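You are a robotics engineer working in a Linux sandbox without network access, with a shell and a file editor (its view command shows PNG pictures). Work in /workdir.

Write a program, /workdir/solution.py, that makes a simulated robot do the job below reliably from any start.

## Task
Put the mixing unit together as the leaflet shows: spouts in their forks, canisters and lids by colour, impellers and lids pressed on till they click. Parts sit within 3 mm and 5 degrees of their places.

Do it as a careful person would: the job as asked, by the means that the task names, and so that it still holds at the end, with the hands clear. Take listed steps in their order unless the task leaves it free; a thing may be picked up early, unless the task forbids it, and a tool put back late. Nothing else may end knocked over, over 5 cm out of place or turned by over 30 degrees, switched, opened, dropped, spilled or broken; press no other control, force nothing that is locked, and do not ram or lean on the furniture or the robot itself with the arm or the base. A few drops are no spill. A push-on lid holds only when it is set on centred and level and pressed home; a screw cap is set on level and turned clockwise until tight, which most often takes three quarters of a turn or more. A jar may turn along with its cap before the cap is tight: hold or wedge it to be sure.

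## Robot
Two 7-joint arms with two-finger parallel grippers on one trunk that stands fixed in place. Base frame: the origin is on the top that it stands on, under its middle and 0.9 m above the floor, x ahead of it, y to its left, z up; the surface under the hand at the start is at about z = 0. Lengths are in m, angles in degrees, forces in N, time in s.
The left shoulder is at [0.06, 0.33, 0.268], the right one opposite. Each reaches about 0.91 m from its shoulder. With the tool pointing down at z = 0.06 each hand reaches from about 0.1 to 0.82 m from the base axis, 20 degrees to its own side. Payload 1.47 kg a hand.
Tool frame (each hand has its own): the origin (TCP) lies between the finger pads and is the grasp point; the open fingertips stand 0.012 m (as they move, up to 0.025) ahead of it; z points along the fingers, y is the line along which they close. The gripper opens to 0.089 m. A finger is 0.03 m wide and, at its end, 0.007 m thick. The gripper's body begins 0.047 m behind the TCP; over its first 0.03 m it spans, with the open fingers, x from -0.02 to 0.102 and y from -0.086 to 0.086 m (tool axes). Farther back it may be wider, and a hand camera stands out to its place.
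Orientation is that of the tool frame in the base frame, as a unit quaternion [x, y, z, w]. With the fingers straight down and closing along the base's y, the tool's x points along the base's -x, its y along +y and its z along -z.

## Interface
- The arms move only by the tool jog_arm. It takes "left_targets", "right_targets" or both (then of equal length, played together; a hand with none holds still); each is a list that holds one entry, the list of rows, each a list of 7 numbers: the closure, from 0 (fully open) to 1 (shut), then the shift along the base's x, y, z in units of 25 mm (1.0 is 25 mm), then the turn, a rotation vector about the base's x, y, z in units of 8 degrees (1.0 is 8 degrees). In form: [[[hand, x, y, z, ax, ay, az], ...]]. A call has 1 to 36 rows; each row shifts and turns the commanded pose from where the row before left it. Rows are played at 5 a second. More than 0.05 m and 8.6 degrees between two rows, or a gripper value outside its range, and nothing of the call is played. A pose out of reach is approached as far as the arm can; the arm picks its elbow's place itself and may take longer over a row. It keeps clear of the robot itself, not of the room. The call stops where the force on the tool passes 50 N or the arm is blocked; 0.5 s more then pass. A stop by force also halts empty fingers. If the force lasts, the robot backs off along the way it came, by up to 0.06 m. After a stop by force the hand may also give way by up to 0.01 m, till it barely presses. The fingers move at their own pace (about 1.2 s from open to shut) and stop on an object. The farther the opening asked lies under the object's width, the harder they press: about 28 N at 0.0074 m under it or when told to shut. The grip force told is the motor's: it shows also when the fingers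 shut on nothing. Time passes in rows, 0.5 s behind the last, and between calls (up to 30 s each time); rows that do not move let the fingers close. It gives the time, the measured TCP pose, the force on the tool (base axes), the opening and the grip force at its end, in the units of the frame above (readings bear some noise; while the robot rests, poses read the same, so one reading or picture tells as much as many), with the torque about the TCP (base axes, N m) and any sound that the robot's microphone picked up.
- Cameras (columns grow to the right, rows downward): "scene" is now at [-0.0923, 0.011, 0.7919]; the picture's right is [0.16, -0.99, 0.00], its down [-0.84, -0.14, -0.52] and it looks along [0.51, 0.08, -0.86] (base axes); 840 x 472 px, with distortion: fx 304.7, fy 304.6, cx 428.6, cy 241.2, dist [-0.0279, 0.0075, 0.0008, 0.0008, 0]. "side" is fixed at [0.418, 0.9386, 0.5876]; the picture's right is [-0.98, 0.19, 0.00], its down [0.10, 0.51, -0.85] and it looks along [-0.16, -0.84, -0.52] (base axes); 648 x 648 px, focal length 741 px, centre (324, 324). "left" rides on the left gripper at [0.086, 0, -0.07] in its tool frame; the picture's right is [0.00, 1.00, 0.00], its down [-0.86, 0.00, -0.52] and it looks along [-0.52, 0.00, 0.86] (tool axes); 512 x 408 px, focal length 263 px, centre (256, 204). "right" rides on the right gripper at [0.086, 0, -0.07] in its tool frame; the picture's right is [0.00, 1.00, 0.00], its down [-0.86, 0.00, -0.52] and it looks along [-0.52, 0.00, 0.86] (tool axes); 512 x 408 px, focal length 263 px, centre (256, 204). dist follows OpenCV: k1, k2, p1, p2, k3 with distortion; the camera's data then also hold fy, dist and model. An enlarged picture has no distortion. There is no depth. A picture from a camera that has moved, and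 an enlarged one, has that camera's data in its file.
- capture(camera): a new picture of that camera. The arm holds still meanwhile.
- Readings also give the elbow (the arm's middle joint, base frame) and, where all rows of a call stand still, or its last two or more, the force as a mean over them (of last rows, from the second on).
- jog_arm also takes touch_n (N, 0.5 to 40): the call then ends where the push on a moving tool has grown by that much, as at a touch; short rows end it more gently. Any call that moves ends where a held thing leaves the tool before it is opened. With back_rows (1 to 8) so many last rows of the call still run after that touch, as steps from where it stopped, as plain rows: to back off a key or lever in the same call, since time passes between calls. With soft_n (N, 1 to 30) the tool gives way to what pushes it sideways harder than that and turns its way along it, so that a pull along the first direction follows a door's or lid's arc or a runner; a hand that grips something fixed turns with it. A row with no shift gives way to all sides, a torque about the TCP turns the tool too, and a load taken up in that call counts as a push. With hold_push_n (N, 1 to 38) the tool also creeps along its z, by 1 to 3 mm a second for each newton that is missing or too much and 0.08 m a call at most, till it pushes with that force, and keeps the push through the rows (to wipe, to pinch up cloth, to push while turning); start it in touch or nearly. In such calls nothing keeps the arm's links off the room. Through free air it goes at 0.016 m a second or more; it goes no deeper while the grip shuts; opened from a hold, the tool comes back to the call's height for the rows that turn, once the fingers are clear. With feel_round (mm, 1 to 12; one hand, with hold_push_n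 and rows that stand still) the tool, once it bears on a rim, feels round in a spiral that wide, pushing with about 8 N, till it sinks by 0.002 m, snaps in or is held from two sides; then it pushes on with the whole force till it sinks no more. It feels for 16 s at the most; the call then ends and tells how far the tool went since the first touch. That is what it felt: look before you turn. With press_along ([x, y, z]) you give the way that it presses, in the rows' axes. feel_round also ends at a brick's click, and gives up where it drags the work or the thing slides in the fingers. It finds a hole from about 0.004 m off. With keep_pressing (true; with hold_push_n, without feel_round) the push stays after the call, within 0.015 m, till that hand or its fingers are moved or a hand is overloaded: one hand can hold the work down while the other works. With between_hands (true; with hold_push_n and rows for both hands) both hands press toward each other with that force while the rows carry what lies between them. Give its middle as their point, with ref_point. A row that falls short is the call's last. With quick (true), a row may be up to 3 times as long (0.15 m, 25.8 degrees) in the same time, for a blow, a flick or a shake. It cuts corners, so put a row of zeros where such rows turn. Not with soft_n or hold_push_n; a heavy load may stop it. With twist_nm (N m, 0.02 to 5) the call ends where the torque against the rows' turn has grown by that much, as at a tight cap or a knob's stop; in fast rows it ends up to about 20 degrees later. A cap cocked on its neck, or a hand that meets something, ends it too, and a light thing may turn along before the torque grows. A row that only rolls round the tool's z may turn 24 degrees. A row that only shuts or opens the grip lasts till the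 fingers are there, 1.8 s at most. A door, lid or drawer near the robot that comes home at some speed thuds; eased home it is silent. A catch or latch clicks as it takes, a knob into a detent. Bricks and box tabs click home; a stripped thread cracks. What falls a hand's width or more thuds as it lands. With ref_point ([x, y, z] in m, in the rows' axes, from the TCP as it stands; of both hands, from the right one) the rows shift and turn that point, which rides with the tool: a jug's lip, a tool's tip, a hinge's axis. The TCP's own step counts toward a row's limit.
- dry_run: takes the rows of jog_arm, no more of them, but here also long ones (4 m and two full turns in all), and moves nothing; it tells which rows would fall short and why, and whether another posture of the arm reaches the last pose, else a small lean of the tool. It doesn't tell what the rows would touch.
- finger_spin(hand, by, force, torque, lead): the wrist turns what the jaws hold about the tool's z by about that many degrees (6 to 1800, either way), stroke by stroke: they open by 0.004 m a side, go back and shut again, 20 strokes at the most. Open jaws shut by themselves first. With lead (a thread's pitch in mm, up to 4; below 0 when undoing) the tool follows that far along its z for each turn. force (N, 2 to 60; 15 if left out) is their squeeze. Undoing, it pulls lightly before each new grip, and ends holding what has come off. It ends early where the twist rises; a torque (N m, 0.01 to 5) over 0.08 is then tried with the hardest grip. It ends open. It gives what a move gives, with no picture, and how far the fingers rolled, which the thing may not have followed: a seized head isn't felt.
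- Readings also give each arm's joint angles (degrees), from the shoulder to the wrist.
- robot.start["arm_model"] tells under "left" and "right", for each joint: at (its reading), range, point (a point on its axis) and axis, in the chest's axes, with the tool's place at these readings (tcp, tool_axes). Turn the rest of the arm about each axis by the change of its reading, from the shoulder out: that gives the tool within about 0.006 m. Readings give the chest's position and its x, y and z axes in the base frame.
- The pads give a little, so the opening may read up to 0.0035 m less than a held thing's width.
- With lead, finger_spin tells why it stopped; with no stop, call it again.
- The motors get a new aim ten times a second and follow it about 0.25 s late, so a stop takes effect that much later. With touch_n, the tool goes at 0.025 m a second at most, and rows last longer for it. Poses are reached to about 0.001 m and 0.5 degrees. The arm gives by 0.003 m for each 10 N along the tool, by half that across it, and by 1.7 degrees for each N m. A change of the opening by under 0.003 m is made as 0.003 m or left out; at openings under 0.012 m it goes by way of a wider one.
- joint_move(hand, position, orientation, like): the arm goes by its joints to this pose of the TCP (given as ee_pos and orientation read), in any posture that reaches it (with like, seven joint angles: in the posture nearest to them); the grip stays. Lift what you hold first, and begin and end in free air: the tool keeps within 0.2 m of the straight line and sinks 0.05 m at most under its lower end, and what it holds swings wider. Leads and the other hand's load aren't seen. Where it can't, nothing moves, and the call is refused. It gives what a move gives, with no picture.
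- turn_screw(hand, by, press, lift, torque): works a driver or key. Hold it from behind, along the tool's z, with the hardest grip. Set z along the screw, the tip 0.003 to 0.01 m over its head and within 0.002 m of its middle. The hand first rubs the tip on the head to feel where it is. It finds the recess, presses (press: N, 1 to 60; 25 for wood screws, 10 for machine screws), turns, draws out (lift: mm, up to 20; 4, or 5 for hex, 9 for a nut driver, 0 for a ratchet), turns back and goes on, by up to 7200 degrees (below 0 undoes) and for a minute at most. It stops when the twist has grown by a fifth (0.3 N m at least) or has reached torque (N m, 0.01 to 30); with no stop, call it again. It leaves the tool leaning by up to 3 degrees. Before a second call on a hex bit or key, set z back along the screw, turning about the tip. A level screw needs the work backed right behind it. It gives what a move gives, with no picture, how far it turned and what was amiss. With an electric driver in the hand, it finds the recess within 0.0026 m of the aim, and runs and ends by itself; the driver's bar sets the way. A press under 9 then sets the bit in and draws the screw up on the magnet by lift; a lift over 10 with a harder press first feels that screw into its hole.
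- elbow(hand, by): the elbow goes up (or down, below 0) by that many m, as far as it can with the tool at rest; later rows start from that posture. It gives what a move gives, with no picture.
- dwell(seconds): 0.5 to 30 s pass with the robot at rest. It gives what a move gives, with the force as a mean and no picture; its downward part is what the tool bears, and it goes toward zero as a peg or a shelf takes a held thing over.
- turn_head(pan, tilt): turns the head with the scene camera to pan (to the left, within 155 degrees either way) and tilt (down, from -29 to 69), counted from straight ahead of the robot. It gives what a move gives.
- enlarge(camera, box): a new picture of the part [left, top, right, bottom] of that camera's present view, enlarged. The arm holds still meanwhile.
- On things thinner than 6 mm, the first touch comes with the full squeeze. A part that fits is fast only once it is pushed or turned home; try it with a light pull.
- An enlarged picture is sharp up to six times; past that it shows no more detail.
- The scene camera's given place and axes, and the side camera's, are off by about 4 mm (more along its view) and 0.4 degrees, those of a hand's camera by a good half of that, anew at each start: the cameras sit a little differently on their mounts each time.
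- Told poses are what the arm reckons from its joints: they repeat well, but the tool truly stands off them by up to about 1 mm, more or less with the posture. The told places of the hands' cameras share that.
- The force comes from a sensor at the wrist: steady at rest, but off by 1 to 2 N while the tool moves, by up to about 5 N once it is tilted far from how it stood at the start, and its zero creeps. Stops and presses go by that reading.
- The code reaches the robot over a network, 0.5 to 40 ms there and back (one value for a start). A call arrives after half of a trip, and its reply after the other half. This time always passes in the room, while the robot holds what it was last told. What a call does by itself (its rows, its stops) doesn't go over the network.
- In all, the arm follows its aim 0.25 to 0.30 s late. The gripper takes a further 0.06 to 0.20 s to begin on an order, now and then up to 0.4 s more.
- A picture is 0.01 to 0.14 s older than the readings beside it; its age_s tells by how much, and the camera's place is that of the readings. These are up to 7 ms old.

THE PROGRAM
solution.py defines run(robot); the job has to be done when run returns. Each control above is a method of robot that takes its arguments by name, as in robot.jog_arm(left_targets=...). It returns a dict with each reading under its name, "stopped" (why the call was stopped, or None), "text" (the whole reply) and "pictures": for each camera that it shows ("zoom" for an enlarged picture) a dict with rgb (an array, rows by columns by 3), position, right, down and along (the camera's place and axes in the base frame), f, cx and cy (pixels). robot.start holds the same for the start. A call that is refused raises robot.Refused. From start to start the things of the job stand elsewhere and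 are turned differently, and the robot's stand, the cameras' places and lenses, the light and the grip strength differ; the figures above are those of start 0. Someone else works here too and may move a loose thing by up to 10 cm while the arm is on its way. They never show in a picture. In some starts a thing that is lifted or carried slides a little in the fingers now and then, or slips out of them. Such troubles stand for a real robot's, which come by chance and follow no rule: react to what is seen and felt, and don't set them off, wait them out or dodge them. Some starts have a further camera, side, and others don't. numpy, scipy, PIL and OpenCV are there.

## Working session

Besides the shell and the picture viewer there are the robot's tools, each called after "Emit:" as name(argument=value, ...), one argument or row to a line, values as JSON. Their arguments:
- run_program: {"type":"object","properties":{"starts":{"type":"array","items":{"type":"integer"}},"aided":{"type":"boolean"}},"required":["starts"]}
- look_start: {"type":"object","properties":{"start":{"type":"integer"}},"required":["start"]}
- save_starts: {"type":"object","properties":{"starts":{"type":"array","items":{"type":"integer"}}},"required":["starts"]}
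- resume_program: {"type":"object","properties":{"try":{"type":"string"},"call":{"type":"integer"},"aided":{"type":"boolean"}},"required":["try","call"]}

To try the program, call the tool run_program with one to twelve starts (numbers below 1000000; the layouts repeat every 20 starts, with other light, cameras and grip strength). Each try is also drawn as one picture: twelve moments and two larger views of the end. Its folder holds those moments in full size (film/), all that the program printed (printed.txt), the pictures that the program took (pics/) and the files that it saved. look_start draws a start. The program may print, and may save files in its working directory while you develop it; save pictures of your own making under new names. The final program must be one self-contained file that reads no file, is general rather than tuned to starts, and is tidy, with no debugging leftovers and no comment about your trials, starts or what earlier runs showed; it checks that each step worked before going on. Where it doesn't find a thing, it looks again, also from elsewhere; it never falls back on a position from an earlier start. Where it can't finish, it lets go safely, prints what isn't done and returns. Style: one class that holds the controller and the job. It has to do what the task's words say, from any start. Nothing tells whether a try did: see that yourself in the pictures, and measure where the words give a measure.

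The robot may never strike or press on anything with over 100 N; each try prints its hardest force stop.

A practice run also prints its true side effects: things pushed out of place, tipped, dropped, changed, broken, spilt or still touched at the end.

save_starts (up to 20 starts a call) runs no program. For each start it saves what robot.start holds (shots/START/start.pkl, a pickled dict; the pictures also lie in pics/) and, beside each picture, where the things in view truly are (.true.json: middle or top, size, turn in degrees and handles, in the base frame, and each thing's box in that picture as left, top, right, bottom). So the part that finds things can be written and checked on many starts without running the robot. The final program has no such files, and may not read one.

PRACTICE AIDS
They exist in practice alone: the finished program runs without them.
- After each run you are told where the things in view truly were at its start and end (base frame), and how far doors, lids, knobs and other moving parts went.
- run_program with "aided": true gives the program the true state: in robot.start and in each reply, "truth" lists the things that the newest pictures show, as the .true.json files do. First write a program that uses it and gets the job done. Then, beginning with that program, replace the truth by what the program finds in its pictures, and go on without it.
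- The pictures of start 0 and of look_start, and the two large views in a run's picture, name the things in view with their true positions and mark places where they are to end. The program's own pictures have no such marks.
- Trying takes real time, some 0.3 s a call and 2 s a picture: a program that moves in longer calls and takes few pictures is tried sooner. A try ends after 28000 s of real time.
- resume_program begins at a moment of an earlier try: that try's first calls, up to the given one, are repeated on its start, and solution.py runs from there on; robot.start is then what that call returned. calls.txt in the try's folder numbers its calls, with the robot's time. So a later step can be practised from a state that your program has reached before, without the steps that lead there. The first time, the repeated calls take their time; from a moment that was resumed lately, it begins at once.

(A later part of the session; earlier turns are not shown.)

```bash
cd /workdir && sed -n 1,270p src/z_job.py
```

```text
# -------------------------------------------------------------------------------------- the job

class Assembler:
    """The controller and the job. A step that doesn't work raises RuntimeError."""

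    def __init__(self, robot):
        self.robot = robot
        self.state = robot.start
        self.aim = {hand: self.tool(hand) for hand in HANDS}
        self.opening = dict.fromkeys(HANDS, FULL_GAP)
        self.parked = dict.fromkeys(HANDS, False)
        self.correction = dict.fromkeys(("scene", *HANDS), np.eye(4))
        self.base, self.chassis, self.leaflet = make_robot_base(), make_chassis(), make_leaflet()
        self.parts = make_parts(self.chassis)
        self.trays = []
        self.shunned = []
        self.hand = None
        self.held = None
        self.hold = None
        self.clicked = False

    # ---------------------------------------------------------------------------------- readings

    def tool(self, hand=None):
        hand = hand or self.hand
        pose = shift(*self.state[f"{hand}_ee_pos"])
        pose[:3, :3] = Rotation.from_quat(self.state[f"{hand}_orientation"]).as_matrix()
        return pose

    def gap(self):
        return self.state[f"{self.hand}_finger_gap"]

    def force(self):
        return np.array(self.state[f"{self.hand}_wrist_force"])

    def others(self, *left_out):
        """All things whose places are known, but for those named."""
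        things = [self.base, self.chassis, self.leaflet, *self.parts]
        return [item for item in things if item.pose is not None and not any(item is x for x in left_out)]

    def floor(self, point):
        return TRAY_FLOOR * (clearance(point, self.trays) < 0)

    def put(self, item, pose):
        """Notes where a thing is. What is mounted on it goes along."""
        for part in self.parts:
            if part.mounted and part.below is item:
                self.put(part, pose @ inverse(item.pose) @ part.pose)
        item.pose = pose
        if item is self.held:
            self.hold = inverse(self.tool()) @ pose

    # ------------------------------------------------------------------------------------ moving

    def rows(self, poses, length=0.045, angle=8.2):
        """Rows that lead the working hand from its aim through the poses, and the pose after each."""
        rows, passed = [], [self.aim[self.hand]]
        for pose in poses:
            start = passed[-1]
            step = pose[:3, 3] - start[:3, 3]
            swing = Rotation.from_matrix(pose[:3, :3] @ start[:3, :3].T).as_rotvec(degrees=True)
            count = int(max(np.linalg.norm(step) / length, np.linalg.norm(swing) / angle)) + 1
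            row = np.r_[1 - self.opening[self.hand] / FULL_GAP, step / count / 0.025, swing / count / 8]
            rows += [row.tolist()] * count
            passed += [between(start, pose, (i + 1) / count) for i in range(count)]
        return rows, passed[1:]

    def move(self, poses, loaded=False, **options):
        """Moves the working hand through the poses. Tells whether a touch, if asked for, ended it.

        Under load the arm gives, so that the hand is not expected to arrive."""
        rows, passed = self.rows(poses, 0.005 if options else 0.045)
        self.parked[self.hand] = False
        for first in range(0, len(rows), 36):
            self.state = self.robot.jog_arm(**{f"{self.hand}_targets": [rows[first:first + 36]]}, **options)
            tool, goal, stopped = self.tool(), passed[first:first + 36][-1], self.state["stopped"]
            astray = distance(tool, goal) > 0.004 and not loaded
            self.aim[self.hand] = tool if stopped or astray else between(goal, tool, 0 if loaded else 0.3)
            self.clicked |= any(sound in str(self.state.get("heard")) for sound in ("snap", "click"))
            if self.held:
                self.held.pose = tool @ self.hold
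                if self.gap() < self.held.width / 1000 - 0.006:
                    self.held = None
                    raise RuntimeError("it slipped out of the fingers")
            if stopped and "as much as was asked" in stopped:
                return True
            if stopped or astray:
                raise RuntimeError(stopped or "the arm fell short")
        return False

    def push(self, limit, done):
        """Pushes down, giving way sideways, till done() or up to a force; then takes the push off."""
        rest, first = self.force(), self.tool()
        for _ in range(10):
            *sideways, against = self.force() - rest
            if done() or against > limit - 3 or distance(first, self.tool()) > 0.012:
                break
            step = shift(*0.0002 * np.array(sideways), -min(0.004, 0.0003 * (limit - against)))
            self.move([step @ self.aim[self.hand]], loaded=True)
        self.move([shift(*(self.tool() - first)[:3, 3]) @ first], loaded=True)

    def set_opening(self, opening):
        self.opening[self.hand] = min(opening, FULL_GAP)
        self.move([self.aim[self.hand]], loaded=True)

    def route(self, end):
        """Poses that take the working hand, with its load, to the end pose over all that is known."""
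        start = self.aim[self.hand]
        wound = SIDE[self.hand] * self.state[f"{self.hand}_joint angles"][6]
        twist = wound + wrap(polar(self.hand, start)[2] - wound)
        points = hand_points(max(self.gap(), self.opening[self.hand]))
        if self.held:
            points = np.r_[points, apply(self.hold, self.held.bulk)]
        others = self.others(self.held, self.base)
        wanted = min(0.02, clearance(apply(end, points), others).min() - 0.002)
        for height in np.arange(min(start[2, 3], end[2, 3], 0.3), 0.36, 0.015):
            first, last = (shift(z=max(0, height - pose[2, 3])) @ pose for pose in (start, end))
            poses = sweep(self.hand, first, twist, last)
            swept = apply_each(poses, points)
            if swept[..., 2].min() > 0.08 and clearance(swept, others).min() > wanted:
                break
        return poses + [end]

    def travel(self, end):
        self.move(self.route(end))

    def reaches(self, *poses):
        """Whether the working hand can travel to the first pose and go on through the others."""
        way = self.route(poses[0])
        rows, _ = self.rows([*way[:-2:2], *way[-2:], *poses[1:]], 1, 90)
        reply = self.robot.dry_run(**{f"{self.hand}_targets": [rows]})
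        return not any("fall short" in key for key in reply)

    def park(self, hand):
        if not self.parked[hand]:
            self.hand, self.opening[hand] = hand, FULL_GAP
            self.travel(shift(*SHOULDER[hand], 0.3) @ turn("z", 60 * SIDE[hand]) @ shift(0.38)
                        @ turn("z", -80 * SIDE[hand]) @ DOWN)
            self.parked[hand] = True

    def use(self, hand):
        """Makes this the working hand, with the other one out of its way."""
        self.park(HANDS[hand == "left"])
        self.hand = hand

    # ----------------------------------------------------------------------------------- looking

    def look(self, camera=None, points=None, spread=0.95):
        """A view that takes in the points, or else spread focal lengths to each side."""
        camera = camera or self.hand
        whole = make_view(self.robot.start["pictures"][camera])
        middle, half = whole.centre, spread * whole.f * whole.size / whole.size[0]
        if points is not None:
            whole.pose = self.tool(camera) @ CAMERA
            pixels = project(whole, points).clip(0, whole.size)
            middle = (pixels.min(0) + pixels.max(0)) / 2
            half = whole.size * np.clip(np.max((np.ptp(pixels, axis=0) + 40) / whole.size), 0.3, 1) / 2
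        middle = np.clip(middle, half, whole.size - half)
        box = np.r_[middle - half, middle + half].round().astype(int).tolist()
        view = make_view(self.robot.enlarge(camera=camera, box=box)["pictures"]["zoom"], self.correction[camera])
        if camera in HANDS:
            view.screens = [SimpleNamespace(model=finger_screen(self.gap()), pose=self.tool())]
        return view

    def look_at(self, item, *more):
        """A view that takes in the thing with some room around it, and any more points."""
        return self.look(points=np.concatenate([apply(item.pose, item.bulk + 0.012 * np.sign(item.bulk)), *more]))

    def face(self, point, reach, twists):
        """Points the hand's camera at a point from that far away, at the first twist that is possible."""
        bearing = polar(self.hand, shift(*point))[1]
        for twist in twists:
            tool = turn("z", bearing + twist) @ DOWN
            tool = shift(*point - apply(tool @ CAMERA, (0, 0, reach))) @ tool
            roomy = clearance(apply(tool, hand_points(FULL_GAP)), self.others(self.held)).min() > 0.025
            if roomy and polar(self.hand, tool)[0] > 0.2 and self.reaches(tool):
                self.travel(tool)
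                return True
        return False

    def assembly(self, item):
        """A thing as it is seen, the chassis along with its parts, and the other things that may hide it."""
        group = [item] + [part for part in self.parts[1:] if part.mounted and item is self.chassis]
        return SimpleNamespace(**dict(vars(item), model=joined(group))), self.others(*group)

    def track(self, view, item, radius=0.011):
        """Measures a thing that is near where it was last seen. Tells whether it is there."""
        spin = 3 * bool(item.repeat)
        level, free = leeway((5, 5, 0), (0, 0, spin)), leeway((5, 5, 5), (4, 4, spin), item.pose)
        turns = [angle * item.pose[:3, 2] for angle in range(10, item.repeat, 10)]
        if item is self.held:
            tool, spin = self.tool(), spin * (item.kind == "chamber")
            still, free = leeway((0.2, 0.3, 0), (0, 0, spin), tool), leeway((4, 0.3, 4), (0.3, 2, spin), tool)
            turns = [angle * tool[:3, 1] for angle in range(-80, 81, 8)] + turns * bool(spin)
            freedoms = still, free, free
        elif item is self.chassis or item.mounted:
            freedoms = level, level
        else:
            freedoms = (level, level, free) if tilt(item.pose) < 1 else (free,) * 3
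        whole, screens = self.assembly(item)
        score, pose = follow(view, whole, radius, freedoms, turns, screens)
        if score > 0.33:
            self.put(item, pose)
        return score > 0.33

    def spot(self, view, item, place=None, radius=0.25):
        """Looks for a thing around a place, or where it was. Tells whether it was found."""
        place = item.pose[:3, 3] if place is None else place
        score, pose = discover(view, item, shift(z=self.floor(place)), self.others(item), place, radius)
        if score < item.sure:
            return False
        sight = view.pose[:3, 3] - apply(pose, item.spot)
        self.put(item, shift(*sight * (self.floor(pose[:3, 3]) - pose[2, 3]) / sight[2]) @ pose)
        return True

    def confirm(self, view, item):
        """Makes sure of the chassis or of a part that is mounted on it."""
        if not self.track(view, item):
            self.spot(view, self.chassis)
            raise RuntimeError("the chassis is not where it was")

    def overview(self):
        """Finds the chassis, the leaflet and the trays with the head's camera."""
        for hand in HANDS:
            self.park(hand)
        self.trays, seen = [], False
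        for pan, down in ((0, 56), (20, 62), (-20, 62), (0, 45)):
            self.state = self.robot.turn_head(pan=pan, tilt=down)
            view = self.look("scene", spread=0.72)
            self.trays += [tray for tray in find_trays(view) if clearance(tray.pose[:3, 3], self.trays) > 0]
            if self.leaflet.pose is None:
                self.spot(view, self.leaflet, (0.4, 0, 0), 0.7)
            seen = seen or self.spot(view, self.chassis, (0.4, 0, 0), 0.7)
            if seen and len(self.trays) > 1:
                break
        if not (seen and self.trays):
            raise RuntimeError("the chassis and the trays are not to be seen")

    def calibrate(self, hand):
        """Finds how a hand's camera truly sits, from views of the chassis from three sides."""
        self.use(hand)
        views, seen = [], []
        for twist in -SIDE[self.hand] * np.array([100, 0, -100]):
            if self.face(apply(self.chassis.pose, (0, 0, 0.085)), 0.26, twist * np.array([1, 0.7, 1.3, 0.4])):
                view = self.look_at(self.chassis)
                if self.track(view, self.chassis, 0.025) or self.spot(view, self.chassis):
                    views.append(view)
                    seen.append(self.chassis.pose)
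        if len(views) < 2:
            raise RuntimeError("the chassis is not where it was")
        score, correction, pose = camera_error(views, self.chassis, seen, self.others(self.chassis))
        if score < 0.27:
            raise RuntimeError("the views of the chassis don't agree")
        self.correction[self.hand] = self.correction[self.hand] @ correction
        self.put(self.chassis, pose)

    def search(self, places):
        """Looks down on the places, from one side after another, till all loose parts are found."""
        for (reach, twist), place in itertools.product(((0.36, 0), (0.3, -80), (0.3, 80)), places):
            missing = [part for part in self.parts if part.pose is None]
            if not missing:
                return
            self.use(min(HANDS, key=lambda hand: polar(hand, shift(*place))[0]))
            self.opening[self.hand] = FULL_GAP
            if self.face(place, reach, SIDE[self.hand] * (twist + np.array([0, 40, -40, 80, -80]))):
                view = self.look()
                for part in sorted(missing, key=lambda part: -part.height):
                    if part.below.pose is not None:
```

```bash
cd /workdir && sed -n 270,520p src/z_job.py
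```

```text
                    if part.below.pose is not None:
                        self.spot(view, part, place)

    def stocktake(self, *places):
        """Finds all loose parts anew: at the given places, else on the trays."""
        for part in self.parts:
            if not part.mounted:
                part.pose = None
        trays = sorted(self.trays, key=lambda tray: -SIDE[self.hand] * tray.pose[1, 3])
        self.search([*places, *(tray.pose[:3, 3] for tray in trays)])

    # ---------------------------------------------------------------------------------- planning

    def room(self, part, tools, opening):
        """For each tool pose, how far the hand is from touching anything but the part."""
        points = apply_each(tools, hand_points(opening))
        return np.min([clearance(points, self.others(part, self.base)), points[..., 2] + 0.002,
                       clearance(points, [self.base]) - 0.025], axis=(0, 2))

    def shuns(self, hand, tool):
        """Whether a tool pose is much like one that has already failed."""
        return any(hand == other and distance(bad, tool) < 0.012 and np.abs(bad - tool).max() < 0.19
                   for other, bad in self.shunned)

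    def costs(self, hand, part, tools, play):
        """How awkward each tool pose is with that much play beside the part; infinite if impossible."""
        room = self.room(part, tools, part.width / 1000 + 2 * play)
        cramp = np.where(room < play / 3 - 0.001, np.inf, (np.clip(0.012 - room, 0, 1) / 0.006) ** 2)
        return cramp + [strain(hand, tool) + 40 * self.shuns(hand, tool) for tool in tools]

    def seatings(self, hand, part, grip):
        """The ways to seat a part with this grip, as (cost, hand, tool pose)."""
        tools = shift(z=part.drop) @ alike(part, part.below.pose @ part.seat) @ grip
        blind = [abs(wrap(heading(tool) - heading(self.chassis.pose))) / 80 for tool in tools]
        return [(cost, hand, tool) for cost, tool in zip(self.costs(hand, part, tools, 0.0015) + blind, tools)]

    def takings(self, part, poses):
        """The ways to take the part at each pose. A grip that can't seat it as well costs extra."""
        options = []
        for hand, (grip, cost) in itertools.product(HANDS, grips(part)):
            cost += min(30, *(option[0] for option in self.seatings(hand, part, grip))) + 0.5 * (hand != self.hand)
            options.append([(cost + more, hand, tool)
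                            for more, tool in zip(self.costs(hand, part, poses @ grip, PLAY), poses @ grip)])
        return list(zip(*options))

    def choose(self, options, opening=None):
        """The tool pose of the cheapest option that its hand reaches, or None. That hand then works."""
        earlier, self.shunned = self.shunned, []
        for cost, hand, tool in sorted(options, key=lambda option: option[0]):
            if cost < np.inf and len(self.shunned) < 50 and not self.shuns(hand, tool):
                self.use(hand)
                if not self.held and abs(self.gap() - opening) > 0.003:
                    self.set_opening(opening)
                if self.reaches(tool @ shift(z=-HOVER), tool):
                    break
                self.shunned.append((hand, tool))
        else:
            tool = None
        self.shunned += earlier
        return tool

    # ------------------------------------------------------------------------------------ taking

    def plan(self, part):
        pick = self.choose(itertools.chain(*self.takings(part, alike(part, part.pose))), part.width / 1000 + 2 * PLAY)
        if pick is None:
            raise RuntimeError("no hand can take it where it lies")
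        return pick

    def take(self, part):
        pick = self.plan(part)
        grip = inverse(part.pose) @ pick
        self.shunned.append((self.hand, pick))
        self.travel(pick @ shift(z=-HOVER))
        if not self.track(self.look_at(part), part, 0.011):
            raise RuntimeError("it is not where it was")
        pick = part.pose @ grip
        self.move([pick @ shift(z=0.02 - HOVER), pick], touch_n=5)
        if distance(self.tool(), pick) > 0.005:
            raise RuntimeError("something is in the fingers' way")
        self.set_opening(0)
        if abs(self.gap() - part.width / 1000) < 0.004:
            self.held = part
        if not (self.held and self.track(self.look_at(part), part, 0.004)):
            self.let_go(max(PLAY, (part.width / 1000 + PLAY - self.gap()) / 2))
            raise RuntimeError("the fingers did not close on it")
        lifted = shift(z=0.012) @ self.aim[self.hand]
        self.move([lifted, lifted @ shift(z=-0.04)])

    def let_go(self, play):
        self.held = None
        self.set_opening(self.gap() + 2 * play)
        self.move([self.aim[self.hand] @ shift(z=-0.045)])

    def free_places(self, part):
        """Where the part can stand for a while: on a tray or, for the long pan, across an empty bay."""
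        if part.kind == "pan":
            return np.array([self.chassis.pose @ at(-64, y, 124.1) @ turn("z", angle)
                             for y in (-50, 50) for angle in (-90, 90)])
        steps = range(-120, 121, 20)
        places = np.array([shift(z=TRAY_FLOOR) @ tray.pose @ at(x, y) @ turn("z", angle) for tray, x, y, angle
                           in itertools.product(self.trays, steps, steps, range(0, 360, 30))])
        places = places[clearance(apply_each(places, part.bulk), self.trays).max(1) < -0.018]
        places = places[clearance(apply_each(places, part.bulk), self.others(part)).min(1) > 0.012]
        return places[::len(places) // 200 + 1]

    def set_down(self, part):
        """Stands the held part where it can be taken with a better grip."""
        places = self.free_places(part)
        tools = places @ inverse(self.hold)
        costs = self.costs(self.hand, part, tools, 0.004)
        costs += [min(option[0] for option in options) for options in self.takings(part, places)]
        tool = self.choose((cost, self.hand, tool) for cost, tool in zip(costs, tools))
        if tool is None:
            raise RuntimeError("there is no place to set it down")
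        place = tool @ self.hold
        self.travel(shift(z=0.03) @ tool @ shift(z=-0.04))
        view = self.look()
        self.track(view, part)
        if part.kind == "pan":
            self.confirm(view, self.chassis)
        tool = place @ inverse(self.hold)
        self.move([shift(z=0.02) @ tool, shift(z=-0.008) @ tool], touch_n=3)
        self.let_go(0.004)

    # ---------------------------------------------------------------------------------- mounting

    def over(self, seat, height):
        """The tool's pose that holds the part that high above its seat."""
        return shift(z=height) @ self.held.below.pose @ seat @ inverse(self.hold)

    def height_over(self, seat):
        return (self.tool() - self.over(seat, 0))[2, 3]

    def close_up(self, part):
        """A view of the part and its seat, which lies in the shade of the hand."""
        around = apply(part.below.pose @ part.seat, 0.05 * np.r_[np.eye(3), -np.eye(3)])
        view = self.look_at(part, around)
        view.dim = 0.7
        return view

    def bring(self, part, seat):
        """Carries the part to just above its seat, seen to be in line with it."""
        top = max(apply(item.pose, item.corners)[:, 2].max() for item in self.others(part, self.base, self.leaflet))
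        self.travel(self.over(seat, max(top + 0.015 - (part.below.pose @ seat)[2, 3], 0.05)))
        view = self.look()
        if not self.track(view, part):
            raise RuntimeError("it has turned in the fingers")
        self.confirm(view, part.below)
        for _ in range(4):
            goal = self.over(seat, 0.02)
            self.move([between(self.aim[self.hand], goal, 0.5), goal])
            view = self.close_up(part)
            if not (self.track(view, part, 0.004) and self.track(view, part.below, 0.004)):
                raise RuntimeError("it can't be seen over its seat")
            if distance(self.over(seat, 0.02), goal) < 0.003:
                return
        raise RuntimeError("it keeps shifting in the fingers")

    def insert(self, part, seat):
        """Lowers the part onto its seat by touch."""
        way = np.array([self.over(seat, height) for height in np.arange(0.016, -0.0041, -0.0005)])
        free = np.flatnonzero(self.room(part, way, self.gap()) > 0.0004)
        self.clicked = False
        self.move([way[0], way[free.max(initial=0)]], touch_n=4)
        rest = part.drop + part.click
        self.push(10, lambda: self.height_over(seat) < rest + 0.0015)
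        if self.height_over(seat) > rest + 0.0028:
            raise RuntimeError("it does not go onto its seat")

    def press(self, part):
        """Presses the part home with the tips of the shut fingers."""
        top = apply(part.pose, (0, 0, part.height + fingertip(0)))
        tool = shift(*top) @ turn("z", heading(self.tool())) @ DOWN
        self.set_opening(0)
        self.move([shift(z=0.012) @ tool])
        self.move([shift(z=-0.004) @ tool], touch_n=3)
        self.push(41 if part.click else 8, lambda: self.clicked)
        proud = (self.tool() - tool + part.pose - part.below.pose @ part.seat)[2, 3]
        self.move([shift(z=0.04) @ tool])
        self.proud = proud
        if not (self.clicked if part.click else abs(proud) < 0.002):
            raise RuntimeError("it does not go home")

    def check(self, part):
        """Looks whether the part sits on its seat."""
        seat = part.pose = part.below.pose @ part.seat
        if not self.track(self.look_at(part), part, 0.004) or distance(part.pose, seat) > 0.003 + part.click + part.drop / 4:
            raise RuntimeError("it is not on its seat")

    def mount(self, part):
        for _ in range(4):
            if part.pose is None:
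                raise RuntimeError("it is not to be seen")
            if not self.held:
                self.take(part)
            tool = self.choose(self.seatings(self.hand, part, inverse(self.hold)))
            if tool is not None:
                break
            self.set_down(part)
        else:
            raise RuntimeError("no grip serves to seat it")
        seat = inverse(part.below.pose) @ shift(z=-part.drop) @ tool @ self.hold
        self.bring(part, seat)
        self.insert(part, seat)
        self.let_go(0.0016 if part.drop else 0.004)
        self.check(part)
        if part.drop or part.click and not self.clicked:
            self.press(part)
        part.mounted, part.pose = True, part.below.pose @ part.seat
        self.shunned = []

    # ------------------------------------------------------------------------------ the whole job

    def recover(self, part=None):
        """Lifts the hand clear and, unless it still holds the part, finds out where things are now."""
        self.move([shift(z=np.clip(0.3 - self.tool()[2, 3], 0, 0.06)) @ self.aim[self.hand]], loaded=True)
        if part is None:
            self.overview()
        elif not self.held:
            self.stocktake(*[] if part.pose is None else [part.pose[:3, 3] * (1, 1, 0)])

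    def persist(self, step, part=None, attempts=4):
        """Does a step, starting it afresh after each setback."""
        for attempt in range(attempts):
            try:
                if attempt:
                    self.recover(part)
                return step()
            except (RuntimeError, self.robot.Refused) as setback:
                print(f"{part.name if part else 'survey'}: {setback}")
        raise RuntimeError("too many setbacks")

    def run(self):
        try:
            self.persist(self.overview)
            for hand in HANDS:
                self.persist(lambda: self.calibrate(hand))
            self.persist(self.stocktake)
            for part in self.parts:
                self.persist(lambda: self.mount(part), part)
        except RuntimeError:
            print("Not mounted:", ", ".join(part.name for part in self.parts if not part.mounted))
        if self.held:
            self.set_down(self.held)
        self.park(self.hand)


def run(robot):
    Assembler(robot).run()
```

```bash
cd /workdir && cat tools/devhook.py tools/lib.py tools/build.sh tools/ed.py tools/lg.sh tools/sm.sh tools/show.py; ls runs | tail -20
```

```text
# ---- DEV HOOKS
import pickle, time, traceback
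_LOG=open('log.txt','w'); _PICS=[]; _A=[None]
def _log(*a): print(*a,file=_LOG,flush=True)
def _f(T): 
    t=to_twist(T); return '['+' '.join(f'{v:.1f}' for v in np.r_[t[:3]*1000,np.degrees(t[3:])])+']'
def _p(T): return f'({T[0,3]*1000:.1f},{T[1,3]*1000:.1f},{T[2,3]*1000:.1f} h{heading(T):.1f} t{min(tilt(T),180-tilt(T)):.1f})'
class _Robot:
    def __init__(s,r): s._r=r; s.start=r.start; s.Refused=r.Refused; s.n=0
    def __getattr__(s,name):
        def call(**k):
            s.n+=1
            try: r=getattr(s._r,name)(**k)
            except Exception as e: _log(f'  #{s.n}',name,'REFUSED',e); raise
            A=_A[0]; h=A.hand
            known=('ee_pos','orientation','wrist_','finger_','joint angles','elbow','chest','head pan','pictures','text','time','stopped','truth','joints allow','taken','mean force')
            ex={a:b for a,b in r.items() if not any(w in a for w in known)}
            o={a:(len(b[0]) if 'targets' in a else b) for a,b in k.items()}
            if 'time' in r and h: _log(f'  #{s.n} t{r["time"]}',name,*[f'{a}={b}' for a,b in o.items()],np.round(np.array(r[h+'_ee_pos'])*1000,1).tolist(),'F',r[h+'_wrist_force'],'g',r[h+'_finger_gap'],'J',np.round(r[h+'_joint angles']).astype(int).tolist(),(r['stopped'] or '').replace('the force on the tool changed by as much as was asked','TOUCH')[:150].split('; the commanded')[0],ex or '')
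            elif name=='dry_run' and any('short' in a for a in ex): _log(f'  #{s.n} dry',str(ex)[:260])
            return r
        return call
_follow,_discover=follow,discover
_depth=[0]
def follow(view,item,*a):
    r=_follow(view,item,*a)
    _log(f'    reg {item.name} {r[0]:.2f} d',_f(inverse(item.pose)@r[1])); _PICS[view.k]['fits'].append((item.name,r[0],r[1]))
    return r
def discover(view,item,*a,**k):
    _depth[0]+=1; t=time.process_time(); r=_discover(view,item,*a,**k); _depth[0]-=1
    if r[0]>0.25: _log(f'    disc {item.name} {r[0]:.2f}',_p(r[1]),f'{time.process_time()-t:.1f}s'); _PICS[view.k]['fits'].append((item.name,r[0],r[1]))
    return r
class _Dev(Assembler):
    def look(s,camera=None,*a,**k):
        v=super().look(camera,*a,**k); v.k=len(_PICS); cam=camera or s.hand
        _PICS.append(dict(n=s.robot.n,cam=cam,pose=v.pose,told=v.told,f=v.f,centre=v.centre,tool=s.tool(),gap=s.gap(),things={i.name:i.pose for i in s.others()},fits=[],dim=v.dim,held=s.held.name if s.held else None,step=s._step))
        _log(f'  #{s.robot.n} pic {v.k} {cam} f{v.f:.0f}'); return v
def _wrap(name):
    def f(s,*a,**k):
        lab=name+' '+' '.join(x.name for x in a if hasattr(x,'name')); _log(lab.upper() if name=='mount' else ' '+lab,s.hand); s._step=lab
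        try: r=getattr(Assembler,name)(s,*a,**k)
        except RuntimeError as e:
            if not hasattr(e,'logged'): _log(' !!',e); e.logged=1
            raise
        if name=='plan': _log('    pick',s.hand,_p(r),'polar',np.round(polar(s.hand,r),2))
        if name=='calibrate': _log('    corr',_f(s.correction[s.hand]),'chassis',_p(s.chassis.pose))
        if name=='insert': _log('    height',round(s.height_over(a[1])*1000,2))
        if name=='press': _log('    proud',round(getattr(s,'proud',0)*1000,2))
        return r
    setattr(_Dev,name,f)
for _n in 'stocktake overview calibrate search plan take bring insert let_go check mount press recover set_down find right_up hand_over'.split():
    if hasattr(Assembler,_n): _wrap(_n)
def run(robot):
    t=time.time(); _A[0]=A=_Dev(_Robot(robot)); A._step=''
    try: A.run()
    except Exception: _log(traceback.format_exc()); print('CRASH')
    finally:
        pickle.dump(_PICS,open('pics.pkl','wb')); _log('END mounted',sum(p.mounted for p in A.parts),'sim',A.state['time'],'real',round(time.time()-t),'cpu',round(time.process_time()))
import pickle,sys,glob,json,time,os
sys.path.insert(0,'/workdir/tools')
for _f in sorted(glob.glob('/workdir/src/[a-y]_*.py')): exec(compile(open(_f).read(),_f,'exec'))
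from pm import mont
np.set_printoptions(suppress=True,precision=2,linewidth=160)
def toolpose(st,h):
    T=shift(*st[h+'_ee_pos']); T[:3,:3]=Rotation.from_quat(st[h+'_orientation']).as_matrix(); return T
def overlay(view,items,sc=1,count=600):
    im=cv2.resize(np.clip(view.rgb,0,255).astype(np.uint8),None,fx=sc,fy=sc,interpolation=cv2.INTER_CUBIC)
    for k,(m,T) in enumerate(items):
        p=outline(view,m,T,[SimpleNamespace(model=it[0],pose=it[1]) for j,it in enumerate(items) if j!=k],count).points
        for u in (project(view,p)+0.5)*sc-0.5: 
            x,y=int(round(u[0])),int(round(u[1])); im[y,x]=(255,0,255)
            if sc>1.2: im[y:y+2,x:x+2]=(255,0,255)
    return im
KIND={'mixer chassis':lambda:make_chassis(),'mixer drip pan':make_pan,'blue whipper chamber':make_chamber,'white mixer funnel':make_funnel,'black steam cover':make_cover,
 'green tea canister':lambda:make_canister('green'),'brown coffee canister':lambda:make_canister('brown'),'red impeller':make_impeller,'green canister lid':lambda:make_lid('green'),'brown canister lid':lambda:make_lid('brown')}
_M={}
import copy
def true_items(truth):
    out=[]
    for t in truth:
        if t['name'] not in KIND: continue
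        if t['name'] not in _M: _M[t['name']]=KIND[t['name']]()
        it=copy.copy(_M[t['name']]); it.name=t['name']
        back={'chamber':0.0205,'canister':0.0245}.get(it.kind,0)
        it.pose=shift(t['centre'][0],t['centre'][1],t['foot_top_z'][0])@turn('z',t['yaw']-90)@shift(-back)
        out.append(it)
    return out
def load(run):
    P=pickle.load(open(f'/workdir/runs/{run}/pics.pkl','rb'))
    return P
def alltruth(P,upto=None):
    T={}
    for p in P[:upto]:
        for t in p.get('truth',[]): T[t['name'],tuple(t['centre'])]=t
    return list(T.values())
def hview(p,corr=np.eye(4)):
    v=make_view(p,corr)
    if p['cam'] in HANDS: v.screens=[SimpleNamespace(model=finger_screen(p['st'][p['cam']+'_finger_gap']),pose=toolpose(p['st'],p['cam']))]
    return v
_C=make_chassis(); THINGS={t.name:t for t in [make_robot_base(),_C,make_leaflet(),*make_parts(_C)]}
def rundir(r): return sorted(glob.glob(f'/workdir/runs/*_start{r}'))[-1] if str(r).isdigit() else f'/workdir/runs/{r}'
def runview(r,k):
    d=rundir(r); m=pickle.load(open(d+'/pics.pkl','rb'))[k]
    rgb=cv2.imread(sorted(glob.glob(d+'/pics/*_zoom.png'))[k])[...,::-1].astype(np.float32)
    v=SimpleNamespace(rgb=cv2.GaussianBlur(rgb,(0,0),0.7),told=m['told'],pose=m['pose'],f=m['f'],centre=m['centre'],size=np.array(rgb.shape[1::-1]),layers={},screens=[],dim=m.get('dim',0))
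    if m['cam'] in HANDS: v.screens=[SimpleNamespace(model=finger_screen(m['gap']),pose=m['tool'])]
    T={}
    for n,p in m['things'].items(): T[n]=copy.copy(THINGS[n]); T[n].pose=p
    return v,T,m
def tw(T): t=to_twist(T); return np.r_[t[:3]*1000,np.degrees(t[3:])]
def layout(i):
    T={}
    for f in glob.glob(f'/workdir/shots/{i}/pics/*.true.json'):
        for t in json.load(open(f))['things']: T[(t['name'],tuple(t['centre']))]=t
    return true_items(T.values())
#!/bin/bash
# build.sh [final]: concatenates src into solution.py (with dev hooks unless 'final')
cd /workdir
if [ "$1" = final ]; then cat src/*.py > solution.py; else cat src/*.py tools/devhook.py $1 > solution.py; fi
python -c "
import solution
solution.make_parts(solution.make_chassis()); solution.make_robot_base(); print('built')"; rm -rf __pycache__
def sub(f,*pairs):
    f='/workdir/'+f; s=open(f).read()
    for a,b in pairs:
        assert s.count(a)==1,(s.count(a),a)
        s=s.replace(a,b)
    open(f,'w').write(s)
import re
def fn(f,name,new):
    """replace the def called name (any indent) by new"""
    f='/workdir/'+f; s=open(f).read()
    m=list(re.finditer(r'^( *)def '+name+r'\(.*\n(?:(?:\1 +.*)?\n)*?(?=\n*(?:^(?!\1 )[ ]*\S|\Z))',s,re.M))
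    assert len(m)>=1,name
    m=m[0]; open(f,'w').write(s[:m.start()]+(new.strip('\n')+'\n' if new.strip() else '')+(s[m.end():] if new.strip() else s[m.end():].lstrip('\n')))
#!/bin/bash
# lg.sh start [from-pattern] [lines]: compact log (J=1 keeps joints, Q=1 drops plain moves)
d=$(ls -d /workdir/runs/*_start$1 2>/dev/null | tail -1); [ -z "$d" ] && d=/workdir/runs/$1
j='s/ J \[[^]]*\]//'; [ -n "$J" ] && j=''
q=''; [ -n "$Q" ] && q='/^  #[0-9]+ t[0-9.]+ r[0-9]+ \[[^a-eh-zA-EG-Z]*$/d'
sed -E "s/jog_arm (left|right)_targets=/r/; s/, /,/g; s/ +$//; s/stopped in row [0-9]+ \((left|right) hand\): //; $j" $d/log.txt | sed -E "$q" | grep -m1 -A${3:-60} -E "${2:-.}" | cut -c1-${W:-150}
#!/bin/bash
# sm.sh start [from] [lines]: one line per mount with scores, heights
/workdir/tools/lg.sh $1 "${2:-MOUNT}" ${3:-2000} | grep -E "reg|height|MOUNT| pic |!!|proud|snap" | sed -E 's/  #[0-9]+ pic ([0-9]+) (l|r|s)[a-z]* f[0-9]+/|p\1/; s/.*F \[[^,]*,[^,]*,([^]]*)\].*snap.*/SNAP\1/; s/reg (tea |coffee )?([a-z]{3})[a-z]*/\2/; s/ d \[/[/; s/-0\.0/0/g; s/0\.0/0/g; s/([ [-])0\./\1./g' | tr -s ' \n' ' ' | sed 's/MOUNT/\nMOUNT/g'; echo
from lib import *
# show.py cols scale run:k[,k..] ...   (overlay of fitted things; suffix r = raw)
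ims=[];labs=[]
for a in sys.argv[3:]:
    r,ks=a.split(':')
    for k in ks.split(','):
        v,T,m=runview(r,int(k.rstrip('r')))
        F={n:(s,p) for n,s,p in m['fits']} if not k.endswith('r') else {}
        ims.append(overlay(v,[(THINGS[n].model,p) for n,(s,p) in F.items()],float(sys.argv[2]),450)); labs.append(f"{r}:{k} {m['step']}")
mont(ims,int(sys.argv[1]),'/workdir/tmp/m.png',1,labs)
019_start16
019_start5
020_start0
020_start13
020_start19
020_start2
020_start7
020_start9
021_start40
021_start41
021_start43
021_start44
021_start46
021_start47
021_start48
021_start50
021_start51
021_start53
021_start58
021_start59
```

```bash
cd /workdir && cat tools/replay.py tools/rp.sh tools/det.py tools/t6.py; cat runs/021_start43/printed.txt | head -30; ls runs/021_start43
```

```text
# replay.py [a=>b ...] runs... : re-run calibration + tracking on recorded pictures, errors against the true layout
import os
from lib import *
src=''.join(open(f).read() for f in sorted(glob.glob('/workdir/src/*.py')))
for sub in sys.argv[1:]:
    if '=>' in sub: a,b=sub.split('=>'); assert a in src,a; src=src.replace(a,b)
exec(src)
_f=follow; last={}
def follow(view,item,radius,still,*a):
    r=_f(view,item,radius,still,*a); last.update(s=r[0],p=r[1],v=view,it=item); return r
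R={}; V=os.environ.get('V'); K=os.environ.get('KIND','')
def note(key,e,r,k): 
    R.setdefault(key,[]).append((e,last['s'],f'{r.split("start")[-1]}:{k}'))
    if R[key][-1][2] in os.environ.get('SHOW','').split(',') and ('sup' in key)==bool(os.environ.get('SUP')): pickle.dump((overlay(last['v'],[(last['it'].model,last['p'])],1,400),f"{key} {r}:{k} {last['s']:.2f}"),open(f'/workdir/tmp/rs_{r}_{k}.pkl','wb'))
    if V: print(key,r,k,e.round(1),f"{last['s']:.2f}")
for r in [a for a in sys.argv[1:] if '=>' not in a]:
    n=int(r.split('start')[-1]); P=pickle.load(open(rundir(r)+'/pics.pkl','rb')); L=layout(n%20); tr=[t for t in L if t.kind=='chassis'][0].pose
    A=Assembler(SimpleNamespace(start=pickle.load(open(f'/workdir/shots/{n%20}/start.pkl','rb')))); by={t.name:t for t in [A.chassis,A.leaflet,*A.parts]}
    def view(k):
        v,T,m=runview(r,k); v.pose=m['tool']@CAMERA@A.correction[m['cam']]; A.hand=m['cam']; A.tool=lambda h=None:m['tool']; return v,m
    cf=f'/workdir/tmp/cal_{os.path.basename(rundir(r))}.pkl'
    if os.path.exists(cf) and not os.environ.get('CAL'): A.correction,A.chassis.pose=pickle.load(open(cf,'rb'))
    else:
      for h in HANDS:
        vs=[];S=[]
        for k in [k for k,m in enumerate(P) if m['step'].startswith('calibrate') and m['cam']==h][-3:]:
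            v,m=view(k); A.chassis.pose=tr@at(3,-3); A.track(v,A.chassis,0.025); vs.append(v); S.append(A.chassis.pose); note('cal view',tw(inverse(tr)@last['p'])/10,r,k)
        s,A.correction[h],A.chassis.pose=camera_error(vs,A.chassis,S,[A.base]); last['s']=s; note('cal',tw(inverse(tr)@A.chassis.pose),r,h[0])
      pickle.dump((A.correction,A.chassis.pose),open(cf,'wb'))
    true=None; done=set(); ch=A.chassis.pose
    for k,m in enumerate(P):
        st,_,name=m['step'].partition(' ')
        if st not in('plan','take','bring') or K not in name: continue
        v,m=view(k); part=by[name]; A.held=None; A.chassis.pose=ch
        for q in A.parts:
            q.mounted=A.parts.index(q)<A.parts.index(part) if False else [x.name for x in A.parts].index(q.name)<[x.name for x in A.parts].index(name)
            q.pose=q.below.pose@q.seat if q.mounted else (m['things'].get(q.name) if q is not part else part.pose)
        F=turn('z',heading(m['tool']))[:3,:3]
        def err(p,t,rep): return np.r_[F.T@(p-t)[:3,3]*1000,np.degrees(np.arccos(min(1,p[:3,2]@t[:3,2]))),wrap(heading(p)-heading(t),rep) if rep else 0]
        if st!='bring' and not m['held']:
            c=[t for t in L if t.kind==part.kind and distance(t.pose,m['things'][name])<0.012]; true=c[0].pose if c and id(c[0]) not in done else None
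            if true is None: continue
            done.add(id(c[0])); p=m['things'][name]; part.pose=shift(p[0,3],p[1,3],0.004)@turn('z',heading(p))
            A.track(v,part); note(part.kind+' hover',err(last['p'],true,part.repeat),r,k); nb=0
        elif true is None: continue
        elif st!='bring':
            v.dim=0.7; A.track(v,part,0.004); e=err(last['p'],true,part.repeat); A.hold=hold0=inverse(m['tool'])@part.pose; e[1]=hold0[1,3]*1000; note(part.kind+' grip',e,r,k)
        elif nb<2:
            nb+=1; A.held=part; part.pose=m['tool']@A.hold; A.track(v,part); note(part.kind+' held',err(last['p'],m['tool']@hold0,part.repeat),r,k)
            t=part.below.pose; A.track(v,part.below,0.005); note(part.kind+' sup',err(last['p'],t,part.below.repeat),r,k)
if os.environ.get('OUT'): pickle.dump(R,open(f"/workdir/tmp/rp_{os.environ['OUT']}.pkl",'wb')); R={}
elif len(sys.argv)==1:
    I=[pickle.load(open(f,'rb')) for f in sorted(glob.glob('/workdir/tmp/rs_*.pkl'))]; os.system('rm -f /workdir/tmp/rs_*')
    if I: mont([i[0] for i in I],3,'/workdir/tmp/m.png',1,[i[1] for i in I])
    for o in 'ab':
        for key,E in pickle.load(open(f'/workdir/tmp/rp_{o}.pkl','rb')).items(): R.setdefault(key,[]).extend(E)
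for key,E in sorted(R.items()):
    e=np.array([x[0] for x in E]); s=np.array([x[1] for x in E])
    print(f'{key:15s} n{len(e):3d} med',np.median(e[:,:2],0).round(1),'sd',e[:,:2].std(0).round(1),f's {np.median(s):.2f} min {s.min():.2f}@{E[s.argmin()][2]}',*[f'{x[2]}{x[0].round(1).tolist()}'.replace(' ','') for x in E if np.linalg.norm(x[0][:3])>float(os.environ.get('TH',1.8)) or np.abs(x[0][3:]).max()>2.5][:3])
#!/bin/bash
# rp.sh "runsA" "runsB" [a=>b...]: two replays in parallel, merged table
cd /workdir/tools; export OMP_NUM_THREADS=1; a=$1; b=$2; shift 2
OUT=a python replay.py "$@" $a & OUT=b python replay.py "$@" $b; wait; python replay.py
from lib import *
R={}
for s in (20,22,26,29,31,33,39):
    P=load(f'006_start{s}')
    items=true_items(alltruth(P))
    for k in map(int,sys.argv[2:]):
        v=hview(P[k]); v.screens.append(make_robot_base())
        for it in items:
            if it.kind not in sys.argv[1]: continue
            t=time.time()
            scr=[o for o in items if o is not it and (o.kind in('chassis','canister') or o.name==it.name)]
            sc,pose=discover(v,it,shift(z=it.pose[2,3]),scr,(0.3,0,0),1); t=time.time()-t
            r=R.setdefault(it.name,dict(good=[],bad=[],miss=[],t=[])); r['t'].append(t)
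            ok=pose is not None and distance(pose,it.pose)<(0.025 if k<2 else 0.007) and (not it.repeat or abs(wrap(heading(pose)-heading(it.pose),it.repeat))<5)
            if pose is not None: r['good' if ok else 'bad'].append((sc,s,k,round(distance(pose,it.pose)*1000)))
            if not ok and in_frame(v,apply(it.pose,it.corners)).all(): r['miss'].append((s,k))
for n,r in R.items():
    f=lambda L:' '.join(f'{a:.2f}@{s},{k},{q}' for a,s,k,q in L)
    print(n,len(r['good']),'t',np.mean(r['t']).round(2),'miss',r['miss'])
    print('   good',f(sorted(r['good'])[:4]),'   bad',f(sorted(r['bad'])[::-1][:4]))
# offline: plan costs for all layouts from truth, relay places
from lib import *
exec(open('/workdir/src/z_job.py').read())
NAME={'pan':'mixer drip pan','impeller':'red impeller','chamber':'blue whipper chamber','funnel':'white mixer funnel','cover':'black steam cover','tea canister':'green tea canister','coffee canister':'brown coffee canister','tea lid':'green canister lid','coffee lid':'brown canister lid'}
def setup(i):
    st=pickle.load(open(f'/workdir/shots/{i}/start.pkl','rb')); A=Assembler(SimpleNamespace(start=st)); L=layout(i); A.hand='left'
    A.chassis.pose=[t for t in L if t.kind=='chassis'][0].pose
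    for p in A.parts:
        c=[t for t in L if t.name==NAME.get(p.name,NAME.get(p.kind))]
        if c: p.pose=c[0].pose; L=[t for t in L if t is not c[0]]
    cov=max((p.pose[:3,3] for p in A.parts if p.kind=='funnel'),key=lambda x:x[1]); dx=round((cov[0]-0.293)/0.05)*0.05; dy=round((cov[1]+0.075)/0.05)*0.05
    A.trays=[SimpleNamespace(pose=shift(0.28+dx,y+dy),solids=[solid(150,135,-500,500)]) for y in (-0.16,0.38)]
    A.leaflet.pose=shift(0.555+dx,-0.18+dy)@turn('z',180)
    return A
class Stop(Exception): pass
if __name__=='__main__':
  for i in map(int,sys.argv[1:]):
    A=setup(i); out=[]
    for p in A.parts:
        if p.pose is not None:
            t=time.time(); c,h,tool=min(itertools.chain(*A.takings(p,alike(p,p.pose))),key=lambda o:o[0]); out.append(f'{c:.0f}{h[0]}'); A.hand=h
            if c>30:
                A.held=p; A.hold=inverse(tool)@p.pose
                def ch(o):
                    c,h,tl=min(o,key=lambda x:x[0]); out.append(f'[relay {c:.1f} {tw(p.pose)[[0,1,5]].round()}->{tw(tl@A.hold)[[0,1,5]].round()} {time.time()-t:.1f}s]'); raise Stop
                A.choose=ch
                try: A.set_down(p)
                except Stop: pass
                A.held=None
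        p.pose=p.below.pose@p.seat; p.mounted=True
    print(i,*out,flush=True)
pan: it is not to be seen
pan: it is not to be seen
pan: it is not to be seen
pan: it is not to be seen
Not mounted: pan, tea impeller, coffee impeller, tea chamber, coffee chamber, tea funnel, coffee funnel, tea cover, coffee cover, tea canister, coffee canister, tea lid, coffee lid
calls.txt
film
film.png
log.txt
pics
pics.pkl
printed.txt
solution.py
```

View /workdir/start0/pics/000_scene.png

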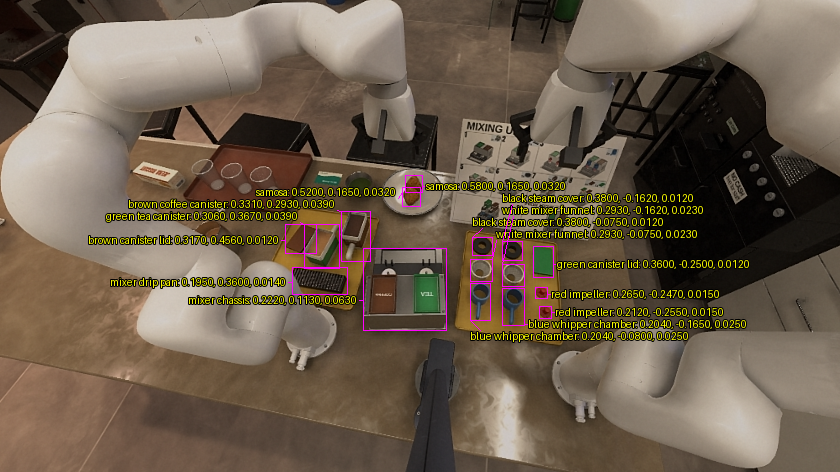

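```bash
cd /workdir/tools && export OMP_NUM_THREADS=1 && python show.py 3 0.6 43:0r,1r,2r 58:0,1,2 && ./lg.sh 58 . 22
```

```text
 overview  None
  #1 t5.5 r24 [249.8,659.0,300.6] F [-0.2,-0.1,-0.1] g 0.0888
  #2 t10.8 r24 [250.0,-658.3,299.2] F [0.0,0.3,0.4] g 0.0888
  #3 t11.9 turn_head pan=0 tilt=56 [250.0,-659.4,299.4] F [0.1,-0.2,0.3] g 0.0888
  #4 pic 0 scene f574
    disc leaflet 0.45 (654.5,-193.9,0.1 h0.2 t0.1) 2.3s
    disc chassis 0.77 (264.0,106.1,0.1 h179.5 t0.0) 1.0s
  #5 t16.5 turn_head pan=20 tilt=62 [250.0,-659.4,299.4] F [0.1,-0.2,0.3] g 0.0888
  #6 pic 1 scene f574
  #7 t18.1 turn_head pan=-20 tilt=62 [250.0,-659.4,299.4] F [0.2,-0.2,0.3] g 0.0888
  #8 pic 2 scene f574
  #9 t19.3 turn_head pan=0 tilt=45 [250.0,-659.4,299.4] F [0.1,-0.1,0.3] g 0.0888
  #10 pic 3 scene f574
 calibrate  right
  #12 t23.9 r20 [223.8,80.0,237.9] F [-0.1,0.0,-0.2] g 0.0888
  #13 pic 4 left f275
    reg chassis 0.78 d [-5.0 -6.7 0.0 -0.1 0.0 0.0]
  #15 t27.8 r16 [302.4,78.1,238.0] F [-0.1,-0.1,-0.3] g 0.0888
  #16 pic 5 left f273
    reg chassis 0.54 d [1.8 1.2 -0.2 -0.1 -0.1 0.0]
  #18 t31.8 r16 [296.3,149.6,237.9] F [-0.3,-0.1,0.0] g 0.0888
  #19 pic 6 left f274
    reg chassis 0.51 d [-1.5 2.9 -0.3 0.1 -0.1 0.2]
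```

View /workdir/tmp/m.png

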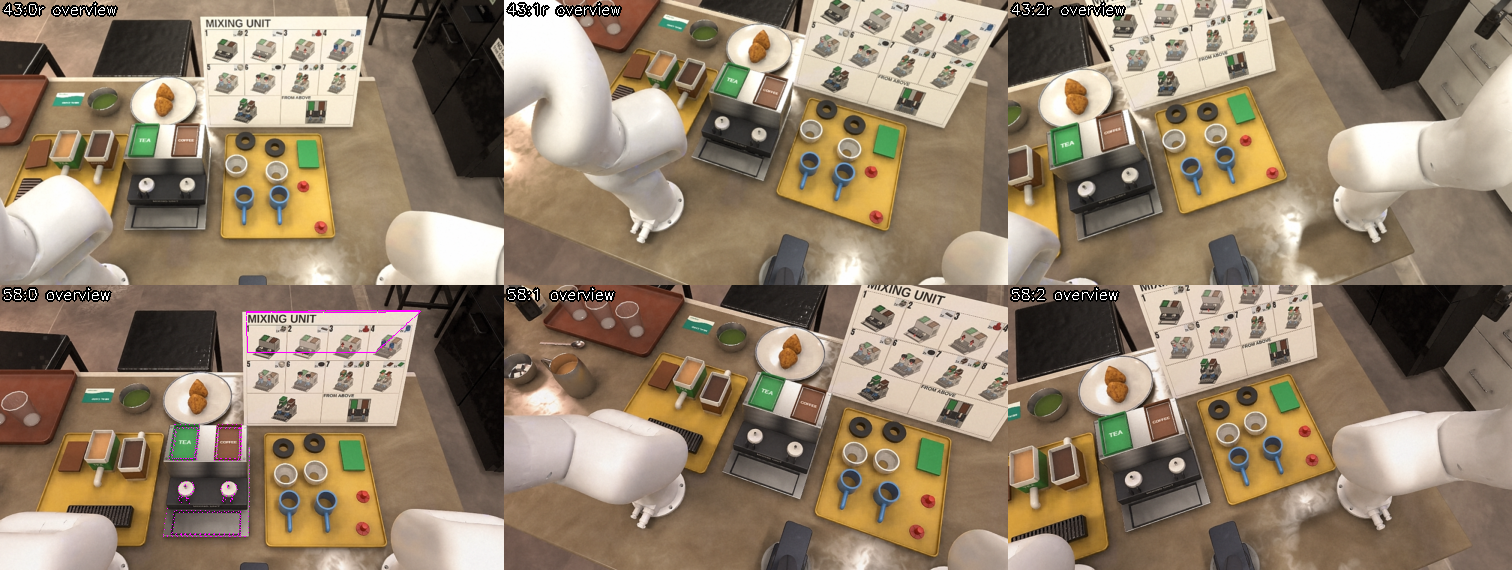

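```bash
cd /workdir/tools && grep -h "disc leaflet" ../runs/02[01]*/log.txt | cut -c1-70; grep -n "!!" ../runs/021_start59/log.txt | head -3; J=1 W=230 ./lg.sh 59 "MOUNT coffee impeller" 34; tail -5 ../runs/021_start59/log.txt | cut -c1-200
```

```text
    disc leaflet 0.76 (571.8,-176.3,0.0 h179.5 t0.0) 0.5s
    disc leaflet 0.75 (561.0,-232.2,0.0 h179.7 t0.0) 0.9s
    disc leaflet 0.79 (565.2,-231.8,-0.1 h-179.5 t0.0) 0.9s
    disc leaflet 0.81 (624.2,-234.6,-0.2 h-179.8 t0.0) 1.7s
    disc leaflet 0.70 (555.0,-174.8,-0.1 h179.9 t0.0) 1.0s
    disc leaflet 0.66 (608.9,-178.0,-0.1 h-179.9 t0.0) 0.5s
    disc leaflet 0.62 (556.4,-178.6,0.3 h179.7 t0.2) 0.7s
    disc leaflet 0.62 (618.1,-232.2,0.5 h178.8 t0.2) 1.4s
    disc leaflet 0.68 (600.0,-76.4,3.9 h-179.8 t0.1) 1.5s
    disc leaflet 0.83 (566.7,-179.1,-0.3 h179.6 t0.1) 0.9s
    disc leaflet 0.61 (569.0,-223.0,-0.0 h179.9 t0.1) 1.3s
    disc leaflet 0.42 (651.8,-181.0,0.1 h0.5 t0.1) 3.4s
    disc leaflet 0.53 (599.0,-136.6,4.1 h-178.6 t0.1) 1.5s
    disc leaflet 0.60 (564.0,-130.1,4.3 h179.8 t0.1) 1.4s
    disc leaflet 0.80 (626.4,-228.9,-0.2 h179.8 t0.0) 2.2s
    disc leaflet 0.82 (573.6,-229.2,0.1 h-179.7 t0.0) 1.0s
    disc leaflet 0.45 (654.5,-193.9,0.1 h0.2 t0.1) 2.3s
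    disc leaflet 0.67 (555.5,-226.7,0.3 h179.1 t0.2) 1.1s
153: !! the arm fell short
212: !! there is no place to set it down
220: !! the arm fell short
  File "solution.py", line 1143, in set_down
    raise RuntimeError("there is no place to set it down")
RuntimeError: there is no place to set it down

END mounted 2 sim 167.1 real 390 cpu 25
```

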